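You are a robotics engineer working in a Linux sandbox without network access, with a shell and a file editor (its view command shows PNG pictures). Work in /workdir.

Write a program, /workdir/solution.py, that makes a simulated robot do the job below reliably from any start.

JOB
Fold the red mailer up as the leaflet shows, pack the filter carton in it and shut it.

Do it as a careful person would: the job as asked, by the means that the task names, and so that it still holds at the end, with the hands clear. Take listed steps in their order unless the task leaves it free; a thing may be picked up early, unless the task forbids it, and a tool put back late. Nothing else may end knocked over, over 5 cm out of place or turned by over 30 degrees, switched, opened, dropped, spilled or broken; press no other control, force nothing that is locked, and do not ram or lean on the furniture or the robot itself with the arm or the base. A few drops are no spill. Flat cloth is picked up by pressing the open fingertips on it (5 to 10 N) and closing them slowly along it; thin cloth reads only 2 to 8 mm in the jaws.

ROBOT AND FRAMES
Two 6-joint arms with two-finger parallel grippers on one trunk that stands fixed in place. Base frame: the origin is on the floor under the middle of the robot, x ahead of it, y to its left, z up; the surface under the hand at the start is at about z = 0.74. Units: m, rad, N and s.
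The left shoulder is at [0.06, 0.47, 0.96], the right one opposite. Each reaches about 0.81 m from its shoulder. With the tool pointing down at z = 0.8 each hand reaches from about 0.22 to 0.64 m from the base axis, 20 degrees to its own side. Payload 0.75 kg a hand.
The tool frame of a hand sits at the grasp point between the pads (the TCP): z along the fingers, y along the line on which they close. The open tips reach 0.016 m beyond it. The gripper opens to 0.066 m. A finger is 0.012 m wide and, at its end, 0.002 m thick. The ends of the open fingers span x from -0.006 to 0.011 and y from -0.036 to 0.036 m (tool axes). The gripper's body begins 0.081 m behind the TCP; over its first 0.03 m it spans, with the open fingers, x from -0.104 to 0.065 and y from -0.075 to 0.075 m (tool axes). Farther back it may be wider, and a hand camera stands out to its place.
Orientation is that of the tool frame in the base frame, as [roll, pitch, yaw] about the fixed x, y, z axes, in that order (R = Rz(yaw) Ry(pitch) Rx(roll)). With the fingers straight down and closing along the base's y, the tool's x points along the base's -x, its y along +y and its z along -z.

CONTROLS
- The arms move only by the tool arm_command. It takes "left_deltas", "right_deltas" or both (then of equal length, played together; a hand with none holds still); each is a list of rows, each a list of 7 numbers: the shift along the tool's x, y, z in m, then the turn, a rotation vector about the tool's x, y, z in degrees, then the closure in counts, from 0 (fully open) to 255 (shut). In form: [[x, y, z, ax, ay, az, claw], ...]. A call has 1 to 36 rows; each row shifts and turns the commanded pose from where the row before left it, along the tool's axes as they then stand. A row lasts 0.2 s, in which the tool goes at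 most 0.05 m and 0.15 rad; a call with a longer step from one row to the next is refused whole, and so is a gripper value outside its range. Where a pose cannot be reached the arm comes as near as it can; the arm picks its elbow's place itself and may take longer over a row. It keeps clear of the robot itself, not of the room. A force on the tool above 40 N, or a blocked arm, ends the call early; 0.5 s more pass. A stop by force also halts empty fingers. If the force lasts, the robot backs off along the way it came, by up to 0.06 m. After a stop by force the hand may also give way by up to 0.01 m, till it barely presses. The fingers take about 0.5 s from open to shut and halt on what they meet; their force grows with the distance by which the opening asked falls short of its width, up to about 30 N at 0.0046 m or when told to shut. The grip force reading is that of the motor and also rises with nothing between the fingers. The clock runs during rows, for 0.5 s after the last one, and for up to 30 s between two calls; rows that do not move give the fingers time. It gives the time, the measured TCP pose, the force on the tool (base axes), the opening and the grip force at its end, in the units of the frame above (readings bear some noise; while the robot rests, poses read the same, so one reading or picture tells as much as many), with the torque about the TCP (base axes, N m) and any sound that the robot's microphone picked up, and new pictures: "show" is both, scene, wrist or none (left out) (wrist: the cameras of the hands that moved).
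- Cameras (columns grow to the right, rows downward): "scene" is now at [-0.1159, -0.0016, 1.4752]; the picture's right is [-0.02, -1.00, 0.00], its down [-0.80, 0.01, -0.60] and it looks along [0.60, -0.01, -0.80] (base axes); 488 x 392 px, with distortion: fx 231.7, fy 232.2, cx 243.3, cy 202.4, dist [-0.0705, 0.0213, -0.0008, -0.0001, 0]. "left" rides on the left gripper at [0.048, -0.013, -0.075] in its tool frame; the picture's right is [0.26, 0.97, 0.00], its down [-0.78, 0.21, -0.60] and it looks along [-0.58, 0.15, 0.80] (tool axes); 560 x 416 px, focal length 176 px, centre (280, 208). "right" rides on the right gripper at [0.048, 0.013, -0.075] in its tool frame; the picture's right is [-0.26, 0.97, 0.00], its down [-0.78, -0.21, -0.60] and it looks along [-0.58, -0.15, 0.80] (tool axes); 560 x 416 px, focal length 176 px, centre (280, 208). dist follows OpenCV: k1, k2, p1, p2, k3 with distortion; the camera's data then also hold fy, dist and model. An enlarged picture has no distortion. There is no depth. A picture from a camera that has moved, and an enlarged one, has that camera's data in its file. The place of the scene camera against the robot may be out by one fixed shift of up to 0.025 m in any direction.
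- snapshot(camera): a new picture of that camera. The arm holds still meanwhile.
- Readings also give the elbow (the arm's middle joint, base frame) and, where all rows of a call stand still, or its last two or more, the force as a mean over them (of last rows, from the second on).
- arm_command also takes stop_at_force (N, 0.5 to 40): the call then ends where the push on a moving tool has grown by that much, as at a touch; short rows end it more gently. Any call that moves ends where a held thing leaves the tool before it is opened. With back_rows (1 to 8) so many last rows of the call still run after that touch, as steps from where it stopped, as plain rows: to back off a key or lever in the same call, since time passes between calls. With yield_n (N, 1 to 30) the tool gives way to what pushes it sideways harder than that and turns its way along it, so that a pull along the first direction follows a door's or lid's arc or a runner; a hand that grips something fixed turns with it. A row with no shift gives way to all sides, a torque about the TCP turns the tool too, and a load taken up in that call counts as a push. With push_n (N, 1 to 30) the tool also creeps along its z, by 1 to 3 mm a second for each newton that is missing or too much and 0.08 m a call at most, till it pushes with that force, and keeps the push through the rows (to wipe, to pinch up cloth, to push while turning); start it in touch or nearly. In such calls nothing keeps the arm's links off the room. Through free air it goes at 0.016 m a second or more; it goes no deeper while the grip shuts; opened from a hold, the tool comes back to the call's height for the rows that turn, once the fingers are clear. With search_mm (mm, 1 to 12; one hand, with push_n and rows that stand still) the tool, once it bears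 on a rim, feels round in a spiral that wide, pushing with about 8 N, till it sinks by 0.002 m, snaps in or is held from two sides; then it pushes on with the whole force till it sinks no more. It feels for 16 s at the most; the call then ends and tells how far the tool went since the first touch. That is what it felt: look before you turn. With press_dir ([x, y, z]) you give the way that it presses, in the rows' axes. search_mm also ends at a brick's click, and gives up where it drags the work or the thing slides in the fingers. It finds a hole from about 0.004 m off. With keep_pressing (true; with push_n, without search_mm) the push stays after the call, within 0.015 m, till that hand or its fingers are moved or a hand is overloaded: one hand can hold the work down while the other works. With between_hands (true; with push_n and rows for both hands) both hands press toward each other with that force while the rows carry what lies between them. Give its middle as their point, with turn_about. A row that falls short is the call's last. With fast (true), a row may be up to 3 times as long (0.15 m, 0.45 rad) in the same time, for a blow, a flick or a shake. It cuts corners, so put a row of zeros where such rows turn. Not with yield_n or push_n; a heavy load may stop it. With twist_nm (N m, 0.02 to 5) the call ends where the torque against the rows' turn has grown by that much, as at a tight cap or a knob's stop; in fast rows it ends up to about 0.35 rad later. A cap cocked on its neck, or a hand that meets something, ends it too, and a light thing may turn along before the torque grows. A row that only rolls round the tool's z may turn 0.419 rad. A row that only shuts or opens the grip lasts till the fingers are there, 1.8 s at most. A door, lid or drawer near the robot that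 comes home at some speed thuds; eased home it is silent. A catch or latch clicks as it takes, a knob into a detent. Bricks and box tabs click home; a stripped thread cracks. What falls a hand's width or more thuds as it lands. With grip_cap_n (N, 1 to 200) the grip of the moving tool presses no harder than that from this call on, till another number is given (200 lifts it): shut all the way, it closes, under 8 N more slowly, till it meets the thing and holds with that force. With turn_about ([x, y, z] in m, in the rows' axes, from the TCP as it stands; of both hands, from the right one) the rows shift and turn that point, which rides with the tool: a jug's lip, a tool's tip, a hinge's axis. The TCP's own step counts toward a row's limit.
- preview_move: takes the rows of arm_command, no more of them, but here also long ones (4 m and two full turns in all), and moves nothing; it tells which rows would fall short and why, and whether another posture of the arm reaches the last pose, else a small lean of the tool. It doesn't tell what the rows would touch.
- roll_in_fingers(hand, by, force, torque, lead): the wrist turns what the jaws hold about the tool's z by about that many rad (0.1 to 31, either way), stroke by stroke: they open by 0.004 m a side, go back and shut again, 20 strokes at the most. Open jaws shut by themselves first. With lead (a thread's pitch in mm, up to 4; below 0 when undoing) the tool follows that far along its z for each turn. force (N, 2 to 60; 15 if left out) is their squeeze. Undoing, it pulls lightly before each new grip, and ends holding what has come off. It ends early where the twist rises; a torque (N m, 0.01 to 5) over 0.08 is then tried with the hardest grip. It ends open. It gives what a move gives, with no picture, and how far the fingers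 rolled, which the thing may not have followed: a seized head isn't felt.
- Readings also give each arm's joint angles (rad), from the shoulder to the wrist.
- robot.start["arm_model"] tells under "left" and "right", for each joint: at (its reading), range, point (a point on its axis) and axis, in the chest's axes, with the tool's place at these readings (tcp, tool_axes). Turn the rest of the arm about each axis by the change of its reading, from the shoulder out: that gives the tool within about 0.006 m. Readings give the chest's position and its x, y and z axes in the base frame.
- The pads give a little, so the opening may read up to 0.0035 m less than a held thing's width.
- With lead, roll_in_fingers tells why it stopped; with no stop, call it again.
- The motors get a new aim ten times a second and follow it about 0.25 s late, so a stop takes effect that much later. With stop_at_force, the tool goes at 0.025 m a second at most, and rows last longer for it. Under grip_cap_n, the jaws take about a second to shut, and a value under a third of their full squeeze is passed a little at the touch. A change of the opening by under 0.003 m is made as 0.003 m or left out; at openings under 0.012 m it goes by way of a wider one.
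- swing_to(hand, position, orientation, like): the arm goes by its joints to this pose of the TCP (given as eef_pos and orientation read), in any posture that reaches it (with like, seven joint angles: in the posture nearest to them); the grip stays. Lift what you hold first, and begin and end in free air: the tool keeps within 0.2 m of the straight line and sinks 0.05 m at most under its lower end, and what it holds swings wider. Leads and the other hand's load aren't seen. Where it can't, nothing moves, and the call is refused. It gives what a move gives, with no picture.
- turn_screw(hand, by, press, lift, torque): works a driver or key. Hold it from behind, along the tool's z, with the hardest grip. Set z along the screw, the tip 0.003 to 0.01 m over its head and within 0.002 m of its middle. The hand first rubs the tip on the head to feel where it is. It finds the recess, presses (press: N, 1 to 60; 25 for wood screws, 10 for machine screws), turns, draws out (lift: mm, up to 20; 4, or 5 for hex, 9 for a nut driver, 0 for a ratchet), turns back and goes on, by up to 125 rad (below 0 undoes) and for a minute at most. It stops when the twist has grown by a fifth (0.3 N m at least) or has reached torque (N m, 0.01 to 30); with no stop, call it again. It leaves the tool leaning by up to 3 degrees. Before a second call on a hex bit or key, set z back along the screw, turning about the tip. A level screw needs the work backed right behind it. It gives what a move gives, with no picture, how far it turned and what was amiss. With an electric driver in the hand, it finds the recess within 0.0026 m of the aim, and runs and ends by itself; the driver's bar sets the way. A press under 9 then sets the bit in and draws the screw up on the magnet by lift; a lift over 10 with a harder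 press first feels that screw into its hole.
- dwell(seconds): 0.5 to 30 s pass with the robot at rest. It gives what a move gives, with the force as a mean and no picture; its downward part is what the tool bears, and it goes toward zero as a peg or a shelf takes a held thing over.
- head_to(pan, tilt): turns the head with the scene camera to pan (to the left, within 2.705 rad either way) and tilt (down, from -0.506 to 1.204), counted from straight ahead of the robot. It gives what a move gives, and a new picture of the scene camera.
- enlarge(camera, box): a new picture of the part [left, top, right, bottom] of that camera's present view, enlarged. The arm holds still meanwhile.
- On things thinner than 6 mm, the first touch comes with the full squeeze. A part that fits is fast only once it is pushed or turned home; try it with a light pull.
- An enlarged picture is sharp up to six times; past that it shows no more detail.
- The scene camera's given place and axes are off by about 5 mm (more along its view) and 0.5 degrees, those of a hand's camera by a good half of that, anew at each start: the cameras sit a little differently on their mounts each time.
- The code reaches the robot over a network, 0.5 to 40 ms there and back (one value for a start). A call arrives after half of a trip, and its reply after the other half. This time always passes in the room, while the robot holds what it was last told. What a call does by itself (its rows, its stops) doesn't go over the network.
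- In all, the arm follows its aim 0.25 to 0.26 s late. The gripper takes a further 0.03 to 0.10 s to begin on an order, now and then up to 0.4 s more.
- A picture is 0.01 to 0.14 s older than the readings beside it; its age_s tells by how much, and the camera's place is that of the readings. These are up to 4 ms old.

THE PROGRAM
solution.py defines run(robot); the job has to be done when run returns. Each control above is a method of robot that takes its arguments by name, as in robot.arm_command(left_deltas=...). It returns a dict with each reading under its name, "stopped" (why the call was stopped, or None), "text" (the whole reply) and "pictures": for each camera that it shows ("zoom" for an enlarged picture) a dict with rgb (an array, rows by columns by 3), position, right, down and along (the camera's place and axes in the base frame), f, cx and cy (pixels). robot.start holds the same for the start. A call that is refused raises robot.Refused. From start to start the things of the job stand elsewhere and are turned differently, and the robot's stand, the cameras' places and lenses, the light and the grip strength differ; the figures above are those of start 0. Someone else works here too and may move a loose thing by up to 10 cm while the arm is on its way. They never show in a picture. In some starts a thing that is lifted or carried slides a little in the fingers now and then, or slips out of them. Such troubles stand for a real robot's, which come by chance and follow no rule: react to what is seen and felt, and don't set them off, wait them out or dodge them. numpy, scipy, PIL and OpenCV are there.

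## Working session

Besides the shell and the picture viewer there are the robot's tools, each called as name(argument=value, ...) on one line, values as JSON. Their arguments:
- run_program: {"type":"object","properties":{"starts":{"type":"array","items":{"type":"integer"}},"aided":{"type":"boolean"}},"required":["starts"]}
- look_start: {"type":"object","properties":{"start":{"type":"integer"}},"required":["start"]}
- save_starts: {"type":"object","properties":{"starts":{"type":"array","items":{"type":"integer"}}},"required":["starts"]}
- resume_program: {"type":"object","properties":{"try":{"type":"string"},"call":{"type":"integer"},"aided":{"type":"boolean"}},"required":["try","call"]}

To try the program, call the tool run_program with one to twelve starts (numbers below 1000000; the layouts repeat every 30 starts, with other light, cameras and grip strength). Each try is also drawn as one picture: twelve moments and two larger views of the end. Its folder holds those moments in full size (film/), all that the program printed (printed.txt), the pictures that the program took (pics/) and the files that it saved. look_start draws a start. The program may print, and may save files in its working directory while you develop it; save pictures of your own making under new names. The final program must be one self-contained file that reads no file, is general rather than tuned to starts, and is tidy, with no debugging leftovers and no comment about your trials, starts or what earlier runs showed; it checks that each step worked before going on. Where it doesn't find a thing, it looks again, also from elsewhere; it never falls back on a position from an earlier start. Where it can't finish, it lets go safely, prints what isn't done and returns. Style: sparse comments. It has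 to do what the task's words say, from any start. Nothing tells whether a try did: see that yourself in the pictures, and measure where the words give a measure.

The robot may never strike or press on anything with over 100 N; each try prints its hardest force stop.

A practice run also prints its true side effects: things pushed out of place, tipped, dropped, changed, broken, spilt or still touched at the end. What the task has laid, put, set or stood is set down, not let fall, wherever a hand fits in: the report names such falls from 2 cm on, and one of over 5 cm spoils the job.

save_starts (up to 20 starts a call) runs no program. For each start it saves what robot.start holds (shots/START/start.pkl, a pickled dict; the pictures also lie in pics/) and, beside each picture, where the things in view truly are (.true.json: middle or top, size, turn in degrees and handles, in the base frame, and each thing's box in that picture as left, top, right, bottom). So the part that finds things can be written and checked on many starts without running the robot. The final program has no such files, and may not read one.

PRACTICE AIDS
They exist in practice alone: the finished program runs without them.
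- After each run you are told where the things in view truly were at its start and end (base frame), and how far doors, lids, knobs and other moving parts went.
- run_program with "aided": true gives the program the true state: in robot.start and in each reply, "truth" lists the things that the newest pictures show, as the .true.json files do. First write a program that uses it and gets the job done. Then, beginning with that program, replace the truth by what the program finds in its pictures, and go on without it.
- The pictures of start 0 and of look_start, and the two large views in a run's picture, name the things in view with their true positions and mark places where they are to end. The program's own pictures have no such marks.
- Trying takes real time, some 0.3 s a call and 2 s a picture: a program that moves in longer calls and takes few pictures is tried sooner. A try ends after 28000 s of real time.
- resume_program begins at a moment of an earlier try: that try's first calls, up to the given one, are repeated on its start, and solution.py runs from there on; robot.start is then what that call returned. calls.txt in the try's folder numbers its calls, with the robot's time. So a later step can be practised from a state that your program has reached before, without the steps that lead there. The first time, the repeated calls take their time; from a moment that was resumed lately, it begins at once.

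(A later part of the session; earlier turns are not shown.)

```bash
cd /workdir && ls && wc -l src/*.py && diff -r src src_v6
```

```text
build.py
clean_v4.py
clean_v6.py
dev
geo.py
pics
runs
shots
solution.py
src
src_v1
src_v2
src_v3
src_v4
src_v5
src_v6
start0
x.sh
  107 src/a_base.py
  260 src/b_arm.py
  118 src/c_model.py
  333 src/d_vision.py
  213 src/e_bench.py
  149 src/g_hands.py
  239 src/h_walls.py
  194 src/i_lid.py
  137 src/j_job.py
 1750 total
diff -r src/b_arm.py src_v6/b_arm.py
253,254d252
<             if slid:
<                 self.carrying = None
diff -r src/i_lid.py src_v6/i_lid.py
189c189
<         self.follow_lid((82, None, 2, 5, 60, 3), (93, None, 0, 5, 60, 7))
---
>         self.follow_lid((82, None, 2, 5, 60, 3), (92, None, 0, 5, 60, 5))
```

```bash
cd /workdir && cat src/j_job.py
```

```text
# ---------------------------------------------------------------- the job

class Job(Packer):
    def achieve(self, what, done, action, place=None, creases=(), within=12.0, tries=4):
        """Repeats an action till the pictures show that it has worked."""
        for _ in range(tries):
            if done():
                return
            before = dict(self.angles)
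            try:
                if place:
                    self.bring(place, within)
                self.note("== " + what)
                action()
            except Stopped as stop:
                self.note("stopped: %s" % stop)
                print(f"Broke off trying {what}: {stop}")
                self.back_off()
                within = max(within / 2, 8)
            self.park(*self.arms)
            self.look(creases, before)
        if not done():
            raise Failure(f"the robot did not manage {what}")

    def folded(self, crease, angle):
        return lambda: self.angles[crease] > angle

    def clear_the_way(self):
        def done():
            self.find_carton()
            return not self.carton_in_the_way()

        self.achieve("to set the carton aside", done, self.set_carton_aside, tries=6)

    def raise_front(self):
        def action():
            if self.angles["front"] > 7:
                self.fold_front(140)
            else:
                self.pry(self.right, (-45, -HALF_Y), -90, WALL, 14)
                self.angles["front"] = 13.0

        self.achieve("to fold the front wall up", self.folded("front", 74), action, FRONT_PLACE, ["front"], tries=8)

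    def raise_back(self):
        def lift_tuck():
            self.pry(self.left, (-20, 204.3), 90, 46.5, 15)
            self.angles["tuck"] = 15.0

        self.achieve("to get under the lid", self.folded("tuck", 7), lift_tuck, FRONT_PLACE, ["tuck"], tries=6)
        self.achieve("to lift the lid", self.folded("back", 24), self.lift_lid, BACK_PLACE, ["back", "lid"], within=8)
        self.achieve("to fold the back wall up", self.folded("back", 70), lambda: self.fold_back(147),
                     BACK_PLACE, ["back", "lid"], within=9)

    def fold_ears(self):
        for side in (1, -1):
            def open_ends():
                return [end for end in (-1, 1) if self.angles[ear(side, end)] < 68]

            def action():
                self.hold_floor(-side)
                for end in open_ends():
                    self.fold_ear(side, end, 142)
                self.leave(self.arm_at(-side), back=80, up=10)

            self.achieve("to fold the ears in", lambda: not open_ends(), action, TRAY_PLACE,
                         ["back", "front", ear(side, -1), ear(side, 1)])

    def square_walls(self):
        def leaning_ends():
            return [end for end, wall in ((1, "back"), (-1, "front")) if self.angles[wall] < 80]

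        def action():
            self.hold_floor(1)
            for end in leaning_ends():
                self.straighten(-1, end)
            self.leave(self.right, back=80, up=10)

        self.achieve("to set the walls upright", lambda: not leaning_ends(), action, TRAY_PLACE, ["back", "front"])

    def roll_sides(self):
        for side in (-1, 1):
            self.achieve("to lock the side walls", self.folded(("outer", side), 84), lambda: self.roll_side(side),
                         TRAY_PLACE, [("outer", side)])

    def pack_carton(self):
        def done():
            inside, caught = self.carton_at_mailer()
            return inside and not caught

        def action():
            inside, caught = self.carton_at_mailer()
            if caught:
                self.nudge_carton(caught[0])
            elif not inside:
                self.find_carton()
                self.pack()

        self.achieve("to pack the carton", done, action, TRAY_PLACE, ["lid", "tuck"], within=14, tries=6)

    def fold_flaps(self):
        for side in (1, -1):
            def action():
                self.hold_carton(-side)
                if self.angles["tuck"] < 40:
                    self.fold_tuck(112, side)
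                if self.angles["wing", side] < 76:
                    self.fold_wing(side, 142)
                self.leave_carton(-side)

            self.achieve("to fold the lid's flaps in", lambda: self.angles["tuck"] > 40 and self.angles["wing", side] > 76,
                         action, LID_PLACE, ["lid", "tuck", ("wing", side)], within=18)

    def close(self):
        self.achieve("to shut the lid", self.folded("lid", 87), self.shut_lid, LID_PLACE, ["lid"], within=22, tries=3)

    def stages(self):
        return [("find the mailer", self.get_bearings), ("make room", self.clear_the_way),
                ("fold the front wall up", self.raise_front), ("fold the back wall up", self.raise_back),
                ("fold the ears in", self.fold_ears), ("set the walls upright", self.square_walls),
                ("lock the side walls", self.roll_sides), ("pack the carton", self.pack_carton),
                ("fold the lid's flaps in", self.fold_flaps), ("shut the lid", self.close)]


def run(robot):
    job = Job(robot)
    stages = job.stages()
    try:
        while stages:
            stages[0][1]()
            stages.pop(0)
        print("The mailer is folded, packed and shut.")
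    except Exception as trouble:
        print(f"Gave up: {trouble}. Not done: {', '.join(name for name, _ in stages)}.")
        job.back_off()
```

```bash
cd /workdir && cat src/i_lid.py
```

```text
# ---------------------------------------------------------------- packing and shutting

CARTON_PLACE, LID_PLACE = on_table(525, -275, 90), on_table(399, 13, -90)


class Packer(Folder):
    def take_carton(self, target, depth=13.0):
        """Lifts the carton a little and turns it, clear of the mailer. Returns the hand's pose for the target."""
        arm, options = self.right, []
        measure = self.clearance(arm)
        for half, camera in np.ndindex(2, 2):
            grip = Pose((0, 0, CARTON[2] - depth), leaning(0, 0, 90 + 180 * camera))
            take, put = self.carton @ Pose(R=about(EZ, 180 * half)) @ grip, target @ grip
            q = [arm.joints_for(pose) for pose in (take, put)]
            room = [measure(arm.joints_for(pose.moved(EZ * 30))) / 30 for pose in (take, put) if pose.p[1] < -110]
            score = sum(min(value, 0.4) for value in (*map(arm.margin, q), *room)) - 0.03 * abs(q[0][5] - q[1][5])
            options.append((score, take, put))
        self.note("grips %s" % np.round([100 * o[0] for o in options]))
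        _, take, put = max(options, key=lambda option: option[0])
        self.reach({arm: take}, OPEN, back=45, up=0, watch=self.watch_carton)
        self.move({arm: [Way(take, 0)] * 6}, grip_cap_n=25)
        self.note("took", arm)
        self.carrying = take
        self.check_hold()
        self.move({arm: [Way(take.moved(EZ * 15))]}, 60, free=True)
        turning = vec(np.clip(take.p[0], 380, 440), -265, take.p[2] + 18)
        self.move({arm: [Way(Pose(turning, R)) for R in (take.R, take.toward(put, 0.5).R, put.R)]}, 120, free=True)
        self.check_hold()
        return put

    def check_hold(self):
        if abs(self.right.width - CARTON[0]) > 5:
            raise Stopped("the carton is not between the fingers")

    def put_carton(self, put, gap, lift):
        arm = self.right
        self.check_hold()
        self.move({arm: [Way(put.moved(-put.R[:, 2] * 10))]}, 60, free=True)
        self.move({arm: [Way(put, None, -2 * EZ)]}, 25)
        self.note("down", arm)
        self.carrying = None
        self.move({arm: [Way(put, gap), Way(put), Way(put), Way(put), Way(put.moved(-put.R[:, 2] * lift))]}, 60,
                  grip_cap_n=200)

    def carton_in_the_way(self):
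        x, y, _ = self.carton(block(*zip(CARTON * -0.5, CARTON * 0.5))).T
        return np.any((y > -215) | (np.abs(x - TRAY_PLACE.p[0] + 17) < 60) & (y > -300))

    def set_carton_aside(self):
        if np.linalg.norm(self.body() - CARTON_PLACE.p, axis=1).min() < 75:
            self.bring(self.mailer.moved((TURNING_PLACE - self.mailer(BLANK_MIDDLE)) * (1, 1, 0)), 30)
            self.find_carton()
        put = self.take_carton(CARTON_PLACE)
        self.move({self.right: [Way(put.moved(EZ * 15))]}, 120, free=True)
        self.carton = CARTON_PLACE
        self.put_carton(put, OPEN, 68)

    def pack(self, tilt=14.0):
        """Puts the carton in, leaning the hand away from the upright lid."""
        arm = self.right
        if np.linalg.norm((self.body() - self.carton.p)[:, :2], axis=1).min() < 90:
            self.bring(on_table(390, 80, -90), 20)
            self.find_carton()
            return self.set_carton_aside()
        edge = self.mailer @ Pose((0, -19, CARD), about(EX, tilt))
        put = self.take_carton(edge @ Pose((0, CARTON[0] / 2, 0), about(EZ, 90)))
        # High up, the hand keeps to the front, where it passes the tuck flap.
        over, entering = (put.moved(-put.R[:, 2] * back - self.direction(EY * ahead)) for back, ahead in ((80, 18), (48, 9)))
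        beside = over.moved(self.direction(EX * 165))
        self.move({arm: [Way(Pose((*beside.p[:2], TABLE + 35), put.R)), Way(beside), Way(over)]}, 120, free=True)
        self.note("over", arm)
        self.watch_mailer()
        self.check_hold()
        self.move({arm: [Way(entering)]}, 60, free=True)
        self.note("entering", arm)
        self.put_carton(put, 57, 30)
        self.move({arm: [Way(entering), Way(over), Way(over.moved(self.direction(vec(60, -5, 15))))]}, free=True)

    def nudge_carton(self, side):
        """Pushes the carton off a side wall on which its end has come to rest."""
        arm, R = self.arm_at(side), leaning(0, 46, -70)
        self.grasp_front(-side, 50, 30, 25)
        self.reach({arm: self.at((135, 5, 74), R, side)}, 0)
        self.move({arm: [Way(self.at(point, R, side)) for point in ((95, 5, 68), (64, 5, 62))]}, 30)
        self.note("nudged", arm)
        self.leave(arm)
        self.release(self.arm_at(-side))

    def hold_carton(self, side):
        """The hand of one side presses the carton, and so the mailer, down."""
        pose = self.at((10, -3, CARD + CARTON[2]), leaning(-85, 28, -90), side)
        self.press({self.arm_at(side): pose}, 0, 12, back=60, up=10)

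    def fold_tuck(self, peak, side=1):
        """Takes the tuck flap by its side and rolls it over toward the front."""
        arm = self.arm_at(side)
        grip = mirrored(Pose((54, 204.3 + 22, 0), axes(vec(-cos(15), -sin(15), 0), -EZ)), side)

        def way(angle, gap=0):
            return Way(self.mailer @ placed({**self.angles, "tuck": angle})["tuck"] @ grip, gap)

        start = self.angles["tuck"]
        self.reach({arm: way(start).pose}, 40, back=50, up=0)
        self.move({arm: [way(start)] * 5}, grip_cap_n=200)
        self.note("tuck held", arm)
        for angles in np.array_split(np.linspace(start, peak, 12), 3):
            self.move({arm: [way(angle) for angle in angles]}, 90)
            self.note("tuck", arm)
        self.move({arm: [way(angle) for angle in np.linspace(peak, peak - 52, 5)]}, 90)
        self.note("tuck back", arm)
        self.release(arm, 30, 50)
        self.angles["tuck"] = 56.0

    def fold_wing(self, side, peak, radius=33.0, height=108.0):
        """Sweeps a wing of the upright lid in."""
        arm = self.arm_at(side)

        def arc(angle):
            lid = np.interp(angle, (0, 30, 70, 140), (0, 10, 5, -8))
            hinge = vec(77, HALF_Y + 1 - (height - WALL) * sin(lid), height)
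            azimuth = np.interp(angle, (0, 140), (10, -22))
            R = leaning(azimuth, np.interp(angle, (0, 140), (55, 58)), azimuth - 90)
            along, normal = vec(cos(angle), -sin(angle), 0), vec(sin(angle), cos(angle), 0)
            tip = hinge + along * radius + normal * (CARD / 2 + 5 * abs(R[:, 0] @ normal) + 2 * abs(R[:, 1] @ normal))
            return Way(self.at(tip, R, side), 0, self.direction(-0.04 * sprung(max(angle, 0)) * normal, side))

        self.reach({arm: arc(-25).pose}, 0, back=40, up=0)
        self.set_crease(arm, arc, -10, peak)
        self.angles["wing", side] = 88.0
        self.leave(arm, back=50, up=0)

    def leave_carton(self, side):
        arm = self.arm_at(side)
        here = self.planned(arm)
        self.move({arm: [Way(here.moved(self.direction(vec(*shift), side)))
                         for shift in ((0, 0, 0), (0, -3, 6), (3, -32, 55), (40, -50, 80))]}, free=True)

    def backstop(self):
        """A pose at which the left hand keeps the mailer from sliding away under the lid."""
        poses = [self.at((-10, 57, 36), leaning(azimuth, 54, 245)) for azimuth in (153, 158, 163, 168)]
        return max(poses, key=lambda pose: min(self.left.margin(self.left.joints_for(pose)), 0.1))

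    def on_lid(self, lid, tuck, ahead, aside, gap, force, off=0.0):
        """One fingertip on the tuck flap and the other on the lid, or without a tuck angle only the latter."""
        across = vec(0, cos(ahead), sin(ahead))
        frames = placed({**self.angles, "lid": lid, "tuck": tuck or 0})
        if tuck:
            middle = frames["tuck"]((0, 204.3 + 32.5, -CARD / 2)) + across * gap / 2
        else:
            middle = frames["lid"]((0, 204.3 - 31, -CARD / 2)) - across * gap / 2
        middle += vec(0, -sin(ahead), cos(ahead)) * (off + 5 * sin(aside))
        return Way(self.at(middle, about(EX, ahead) @ leaning(0, aside, 180)), gap, -force * EZ)

    def follow_lid(self, *stages, squeeze=0.0):
        for stage in stages:
            way = self.on_lid(*stage)
            self.move({self.right: [way._replace(push=way.push + self.direction(squeeze * EY))]}, 40)
            self.note("lid %s" % (stage,), self.right)

    def lead_tuck_in(self):
        """Clamps the corner of lid and tuck flap between the fingertips and lowers the flap behind the front wall."""
        arm, stop, tuck = self.right, self.backstop(), self.angles["tuck"]
        self.reach({self.left: stop.moved(-stop.R[:, 2] * 50)}, 0, back=0, up=20)
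        self.reach({arm: self.on_lid(0, tuck, 0, 31, 44, 0, 10).pose}, 44, back=20, up=0)
        self.follow_lid((2, tuck + 6, 0, 27, 44, 1), (8, 80, 0, 22, 44, 3), (16, 100, 0, 18, 44, 4),
                        (16, 100, 0, 18, 32, 4), (24, 112, 0, 15, 32, 4), (35, 116, 5, 12, 32, 4))
        self.move({self.left: [Way(stop)]}, 60, free=True)
        self.note("stop", self.left)
        entry = ((50, 116, 18, 8, 32, 3), (62, 116, 28, 5, 32, 3), (71, 114, 34, 5, 32, 3))
        for squeeze in (1.0, 2.5, 4.0):
            self.move({self.left: [Way(stop, None, self.direction(-squeeze * EY))]}, 40)
            self.follow_lid(*entry, squeeze=squeeze)
            self.note("stop", self.left)
            if arm.pose.p[2] < self.planned(arm).p[2] + 8:
                self.follow_lid((72, None, 15, 5, 38, 3), (74, None, 5, 5, 60, 3))
                return self.leave(self.left, back=60, up=10)
            self.follow_lid(*entry[1::-1])
        raise Stopped("the tuck flap stands on the front wall")

    def shut_lid(self):
        if self.angles["lid"] < 25:
            self.lead_tuck_in()
        elif self.angles["lid"] > 72:
            self.reach({self.right: self.on_lid(self.angles["lid"], None, 0, 5, 60, 0, 8).pose}, 60)
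        else:
            raise Failure("the lid has sprung open again")
        self.follow_lid((82, None, 2, 5, 60, 3), (93, None, 0, 5, 60, 7))
        self.take(self.robot.dwell(seconds=15))
        self.note("dwelt", self.right)
        self.follow_lid((92, None, 0, 5, 60, 0), (90, None, 0, 5, 60, 0, 25))
        self.angles.update(lid=91.0, tuck=88.0)
        self.leave(self.right)
```

```bash
cd /workdir && cat src/e_bench.py src/g_hands.py
```

```text
# ---------------------------------------------------------------- finding things

BENCH_MIDDLE = vec(420, -60, TABLE)
OVER_WALL = block((80, 80), (-35, 40), (60, 68), step=2)[None]


class Bench(Rig):
    """The robot with what it knows of its own errors and of the things in front of it."""

    def __init__(self, robot):
        super().__init__(robot)
        self.scene = self.eye = self.mailer = self.carton = None
        self.angles = dict.fromkeys(CREASES, 0.0)
        self.loose = list(CREASES)  # the creases that nothing holds yet
        self.untouched = False

    def body(self):
        return surface(self.mailer, self.angles)

    def clearance(self, arm):
        """A function that tells how far the arm at some joints is from the mailer, the other arm and the bench."""
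        other = self.other(arm)
        things = [*other.hull(other.goal, other.gap)] + ([self.body()] if self.mailer else [])
        tree = cKDTree(np.concatenate(things))

        def measure(q):
            points = np.concatenate(arm.hull(q, arm.gap))
            beside = (points[:, 0] < 235) | (np.abs(points[:, 1]) > 200)
            height = points[:, 2] - TABLE
            return min(tree.query(points, distance_upper_bound=40)[0].min(), (height - 35 * beside).min(),
                       np.maximum(605 + 0.2 * height - points[:, 0], height - 260).min(), 1000 * arm.margin(q) - 30)

        return measure

    def travel(self, arm, goal, **options):
        """Takes an arm to the given joints, lifting it and turning it aside as far as that is needed."""
        measure = self.clearance(arm)
        enough = min(25.0, measure(arm.goal), measure(goal)) - 3
        best = (-np.inf, None)
        for aside, lift in sorted(np.ndindex(5, 4), key=sum):
            detour = 0.14 * vec(-aside, -lift, 0, 0, 0, 0)
            route = [arm.goal + detour, goal + detour, goal] if detour.any() else [goal]
            best = max(best, (min(map(measure, between([arm.goal, *route], 0.06))), route), key=lambda b: b[0])
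            if best[0] >= enough:
                break
        return self.swing(arm, best[1], **options)

    def park(self, *arms, gap=None):
        for arm in arms:
            rest = arm.joints_for(Pose((300, -arm.sign * 300, TABLE + 200), DOWN))
            arm.gap = arm.gap if gap is None else gap
            if np.abs(rest - arm.goal).max() > 0.01:
                self.travel(arm, rest)

    def zoom(self, centre, radius):
        """An enlarged picture of the scene camera round a point."""
        local = (self.eye or self.scene.told).inv()(centre)
        u, v = self.scene.pixels(local)
        rows, columns = self.scene.red.shape
        half = np.clip(self.scene.f * radius / local[2], rows / 12, rows / 2) * vec(columns / rows, 1)
        middle = np.clip((u, v), half, vec(columns, rows) - half)
        box = [int(round(e)) for e in (*(middle - half), *(middle + half))]
        return View(self.robot.enlarge(camera="scene", box=box)["pictures"]["zoom"], self.eye)

    def find_blank(self):
        """Finds the flat blank and sets the scene camera right by it."""
        for pan, tilt in ((0.0, 0.98), (0.3, 0.9), (-0.3, 0.9)):
            self.scene = View(self.take(self.robot.head_to(pan=pan, tilt=tilt))["pictures"]["scene"])
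            self.eye = None
            middle = vec(400, 0, TABLE)
            score, pose = search_mailer(self.zoom(middle, 380), {}, middle, np.arange(-180, 180, 4), 280)
            if score < 0.6:
                continue
            view = self.zoom(pose((0, 50, 0)), 220)
            pose, _ = blank_from_camera(view, pose, (16, 12, 8, 6))
            eye, fit = camera_from_blank(view, pose, np.r_[[25] * 3, np.radians([1.5] * 3)], (10, 8, 5, 3, 3, 3))
            if fit.hits.mean() > 0.55:
                self.eye, self.mailer = eye, pose
                return
        raise Failure("the flat mailer was not found")

    def blank_has_moved(self):
        view = self.zoom(self.mailer((0, 50, 0)), 220)
        pose, fit = blank_from_camera(view, self.mailer, (5, 3, 3))
        return fit.hits.mean() < 0.4 or np.abs(pose(FLAT_RIM[:, 0]) - self.mailer(FLAT_RIM[:, 0])).max() > 1.0

    def calibrate(self, arm):
        """Looks at the blank from several postures to learn where the fingertips truly are."""
        target = self.mailer((0, 30, 0))
        home = np.degrees(np.arctan2(*(arm.shoulder - target)[1::-1]))
        shots = []
        for side, lean, distance, roll in ((0, 20, 150, 1.6), (45, 35, 130, 1.0), (55, 15, 110, 0.3),
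                                           (10, 5, 120, -0.6), (-10, 30, 140, -1.5), (-55, 20, 110, -0.9),
                                           (-50, 40, 150, 0.0), (-20, 45, 160, 0.9), (0, 25, 100, 0.1)):
            for ease in (0, 8, 16):
                heading = home - arm.sign * side
                back = vec(sin(lean + ease) * cos(heading), sin(lean + ease) * sin(heading), cos(lean + ease))
                q = arm.joints_for(Pose(target + distance * back, axes(-back, EY)))
                q[5] = roll
                if arm.margin(q) > 0.12:
                    reply = self.travel(arm, q, show="wrist")
                    view = View(reply["pictures"][arm.name])
                    mount = arm.tcp.inv() @ view.told
                    shots.append((arm.q, view))
                    break
        self.park(arm)
        return fit_arm(arm, shots, self.mailer, mount) and fit_fingers(arm, [view for _, view in shots], mount)

    def get_bearings(self):
        self.park(*self.arms, gap=OPEN)
        self.find_blank()
        self.note_found()
        for arm in self.arms:
            for _ in range(3):
                good = self.calibrate(arm)
                self.note_calibration(arm, good)
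                if self.blank_has_moved():
                    self.look()
                elif good:
                    break
            else:
                raise Failure(f"the {arm.name} hand could not be measured against the mailer")

    def views(self, centre, radius):
        """Pictures of a place: from the head, then a wider one with the arms aside, then from each hand."""
        yield self.zoom(centre, radius)
        self.park(*self.arms)
        yield self.zoom(centre, radius + 130)
        for arm in self.arms:
            back = unit(unit((arm.shoulder - centre) * (1, 1, 0)) + 1.2 * EZ)
            q = arm.joints_for(Pose(centre + 260 * back, axes(-back, EY)))
            if arm.lens and arm.margin(q) > 0.1:
                picture = self.travel(arm, q, show="wrist")["pictures"][arm.name]
                view = View(picture, arm.flange(arm.q) @ arm.lens)
                self.park(arm)
                yield view

    def framing(self, points):
        """The middle and the radius of a picture that shows all of the points."""
        local = self.eye.inv()(points)
        low, high = local.min(0), local.max(0)
        return self.eye((low + high) / 2), max((high - low)[:2] / (2.4, 2)) + 35

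    def locate(self, view, angles):
        """The mailer with these creases, where it should be or wherever it fits better."""
        _, pose = search_mailer(view, angles, self.mailer.p, self.mailer.yaw + np.arange(-50, 51, 5), 130)
        _, pose = search_mailer(view, angles, pose.p, pose.yaw + np.arange(-4, 5, 2), 30)
        return best_of(fit_mailer(view, guess, angles, (), (8, 5, 3)) for guess in (self.mailer, pose))

    def study(self, view, guesses, creases):
        sight = best_of(self.locate(view, angles) for angles in guesses)
        sight = fit_mailer(view, sight.pose, sight.angles, self.loose, (5, 3, 2))
        for crease in creases:
            sight = scan_crease(view, sight, crease, self.loose)
        self.note_sight(sight)
        return sight

    def look(self, creases=(), before=None):
        """Finds where the mailer is now, and how far the given creases are folded."""
        guesses = [self.angles] + ([before] if before else [])
        for view in self.views(*self.framing(self.body())):
            sight = self.study(view, guesses, creases)
            points = surface(sight.pose, sight.angles)
            if not view.covers(points):
                sight = self.study(self.zoom(*self.framing(points)), guesses, creases)
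            if sight.hits > 0.72:
                self.mailer, self.angles, self.untouched = sight.pose, sight.angles, True
                return
            guesses, creases = [*guesses, sight.angles], [*creases, *(c for c in self.loose if c not in creases)]
        raise Failure("the mailer was lost from sight")

    def watch_mailer(self):
        """A last look before the hands touch the mailer."""
        view = self.zoom(*self.framing(self.body()))
        sight = self.locate(view, self.angles)
        shift = np.linalg.norm((sight.pose @ self.mailer.inv())(self.body()) - self.body(), axis=1).max()
        if shift > 5 and sight.hits > 0.6 and sight.score > agreement(view, self.mailer, self.angles) + 50:
            self.mailer = sight.pose
            raise Stopped("the mailer was moved")

    def find_carton(self):
        """Finds the carton on the bench."""
        centre, reach = (self.carton.p, 130) if self.carton else (BENCH_MIDDLE - 150 * EY, 220)
        for view in self.views(centre, reach + 40):
            score, pose = search_carton(view, centre, reach)
            if score > 1.3:
                close = self.zoom(pose.p, 125)
                score, pose = search_carton(close, pose.p, 15)
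                pose, hits = fit_carton(close, pose)
                self.note_carton(pose, score, hits)
                if score > 1.4 and hits > 0.25:
                    self.carton = pose
                    return
            centre, reach = BENCH_MIDDLE, 330
        raise Failure("the carton was not found")

    def watch_carton(self):
        """A last look before the fingers go down beside the carton."""
        pose, hits = fit_carton(self.zoom(self.carton.p, 125), self.carton)
        self.note_carton(pose, 0, hits)
        if hits < 0.25 or np.linalg.norm(pose.p - self.carton.p) > 6:
            raise Stopped("the carton was moved")

    def carton_at_mailer(self):
        """Whether the carton is in the mailer, and the sides on whose walls it has caught."""
        view = self.zoom(self.mailer((0, 20, 30)), 150)
        score, pose = search_carton(view, self.mailer.p, 60, TABLE + CARD)
        inside = self.mailer.inv() @ pose
        caught = [side for side in (-1, 1) if view.white(view.colours(self.mailer(OVER_WALL * (side, 1, 1)))).mean() > 0.1]
        self.note("carton in the box %.2f %s %.0f %s" % (score, inside.p, inside.yaw, caught))
        return score > 1.4 and np.all(np.abs(inside.p[:2]) < (50, 32)) and abs(cos(inside.yaw)) < 0.55, caught


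# ---------------------------------------------------------------- hands at the mailer

TURNING_PLACE = vec(380, 25, TABLE)
BLANK_MIDDLE = vec(0, 40, CARD)
DRAG_FORCE = 8.0


def heading(azimuth):
    return vec(cos(azimuth), sin(azimuth), 0)


def leaning(azimuth, lean, camera):
    """The axes of a hand that leans toward one azimuth, with its large camera toward another."""
    back = heading(azimuth) * sin(lean) + EZ * cos(lean)
    tip = about(heading(azimuth + 90), lean)
    return axes(-back, tip @ heading(camera + 90))


def mirrored(pose, side):
    flip = np.diag([side, 1.0, 1.0])
    return Pose(flip @ pose.p, flip @ pose.R @ np.diag([1.0, side, 1.0]))


class Hands(Bench):
    """Moves that are given in the mailer's frame."""

    def at(self, point, R, side=1):
        """A pose at the mailer, given for its right side."""
        return self.mailer @ mirrored(Pose(point, R), side)

    def direction(self, v, side=1):
        return self.mailer.R @ (v * vec(side, 1, 1))

    def arm_at(self, side):
        return self.right if side > 0 else self.left

    def planned(self, arm):
        return arm.flange(arm.goal) @ arm.hand

    def reach(self, poses, gap, back=40.0, up=50.0, watch=None):
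        """Brings hands through free air to their poses."""
        for arm, pose in poses.items():
            arm.gap = gap
            self.travel(arm, arm.joints_for(pose.moved(EZ * up - pose.R[:, 2] * back)))
        if watch or self.untouched:
            self.untouched = False
            (watch or self.watch_mailer)()
        self.move({arm: [Way(pose)] for arm, pose in poses.items()}, 90, free=True)

    def press(self, poses, gap, force, **approach):
        """Sets fingertips down and presses."""
        self.reach({arm: pose.moved(EZ * 8) for arm, pose in poses.items()}, gap, **approach)
        self.move({arm: [Way(pose, None, -EZ * force * part) for part in (0, 0.5, 1)] for arm, pose in poses.items()}, 40)

    def leave(self, *arms, back=40.0, up=50.0, gap=None):
        paths = {}
        for arm in arms:
            here = self.planned(arm)
            paths[arm] = [Way(here, gap), Way(here.moved(EZ * 6 - here.R[:, 2] * 6)),
                          Way(here.moved(EZ * up - here.R[:, 2] * back))]
        self.move(paths, 120, free=True)

    def drag(self, goal):
        """One stroke with fingertips on the flat blank, which is turned only where it has room all round.

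        Returns where the blank should be then.
        """
        pivot = self.mailer(BLANK_MIDDLE)
        angle = wrap(goal.yaw - self.mailer.yaw)
        shift = ((TURNING_PLACE if abs(angle) > 20 else goal(BLANK_MIDDLE)) - pivot) * (1, 1, 0)
        if abs(angle) > 3 and np.linalg.norm(shift) < 35:
            angle /= np.ceil(abs(angle) / 62)
            there = Pose(pivot + shift, about(EZ, angle)) @ Pose(-pivot) @ self.mailer
            angle += np.clip(angle, -14, 14)
            spots = {arm: pivot - arm.sign * 84 * heading(90 - angle / 2) for arm in self.arms}
        else:
            there, angle, shift = self.mailer.moved(shift), 0.0, shift + 5 * unit(shift)
            spots = {self.right if pivot[1] + shift[1] / 2 < 0 else self.left: pivot}
            self.park(*(arm for arm in self.arms if arm not in spots))
        poses = {arm: Pose(spot, leaning(-90 * arm.sign, 20, 0)) for arm, spot in spots.items()}
        self.press(poses, 0, DRAG_FORCE, back=0, up=60)
        paths = {arm: [] for arm in poses}
        for arm, pose in poses.items():
            for part in np.linspace(0, 1, 7)[1:]:
                now, then = (pivot + p * shift + about(EZ, p * angle) @ (pose.p - pivot) for p in (part, part - 0.01))
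                paths[arm].append(Way(Pose(now, pose.R), None, DRAG_FORCE * (0.45 * unit(now - then) - EZ)))
        self.move(paths, 80)
        self.note('dragged %.0f %s' % (angle, shift), arm)
        self.leave(*poses, back=0, up=60)
        if len(poses) == 1:
            self.park(*poses)
        return there

    def grasp_front(self, side, x, radius, force):
        """The hand of one side takes the upright front wall. Returns its pose in the mailer's frame."""
        arm = self.arm_at(side)
        R = about(EX, (90 - self.angles["front"]) / 2) @ leaning(0, 15, 0)
        grip = mirrored(Pose(placed(self.angles)["front"]((x, -HALF_Y - radius, 0)), R), side)
        self.reach({arm: self.mailer @ grip}, 40, back=50, up=0)
        self.move({arm: [Way(self.mailer @ grip, 0)] * 5}, grip_cap_n=force)
        self.note("gripped", arm)
        return grip

    def release(self, arm, gap=30, back=60):
        """Stops pressing, opens the fingers and draws them back."""
        here = Pose(arm.pose.p, self.planned(arm).R)
        self.move({arm: [Way(here), Way(here, gap), Way(here), Way(here), Way(here.moved(-here.R[:, 2] * back))]},
                  free=True, grip_cap_n=200)

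    def steer(self, goal):
        """Slides the mailer to a pose, holding it by its upright front wall."""
        side = -1 if self.mailer.p[1] + goal.p[1] > 60 and goal.yaw < -70 else 1
        arm, wall = self.arm_at(side), placed(self.angles)["front"]((40, -HALF_Y - 34, 0))
        grip = mirrored(Pose(wall, leaning(-90, (90 - self.angles["front"]) / 2, 0)), side)
        self.park(self.other(arm))
        self.reach({arm: self.mailer @ grip}, 40, back=50, up=0)
        self.move({arm: [Way(self.mailer @ grip, 0)] * 3}, grip_cap_n=15)
        self.note("gripped", arm)
        self.move({arm: [Way(self.mailer.toward(goal, part) @ grip) for part in np.linspace(0, 1, 7)[1:]]}, 90, free=True)
        self.note("steered", arm)
        self.release(arm)
        return goal

    def bring(self, goal, within):
        """Moves the mailer to a pose on the bench."""
        for stroke in range(20):
            slack = within + max(stroke - 10, 0)
            if abs(wrap(goal.yaw - self.mailer.yaw)) < slack / 2.4 and np.linalg.norm(goal.p - self.mailer.p) < slack:
                return self.park(*self.arms)
            self.mailer = (self.steer if self.angles["front"] > 50 else self.drag)(goal)
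            self.look()
        raise Failure("the mailer could not be moved to where the hands can work on it")

    def back_off(self):
        """Sets down what is carried, stops pressing, opens the fingers and draws both hands clear."""
        for arm in self.arms:
            for _ in range(3):
                try:
                    if self.carrying and arm.width > 40 and arm.gap == 0:
                        height = max(arm.pose.p[2] - self.carrying.p[2], 0)
                        self.move({arm: [Way(self.carrying.moved(EZ * height)), Way(self.carrying)]}, 60)
                    if arm.pose.p[2] < TABLE + 195:
                        self.release(arm, OPEN if arm.width > 1.2 else 0, 50)
                    break
                except (Failure, self.robot.Refused):
                    self.carrying = None
        self.carrying = None
```

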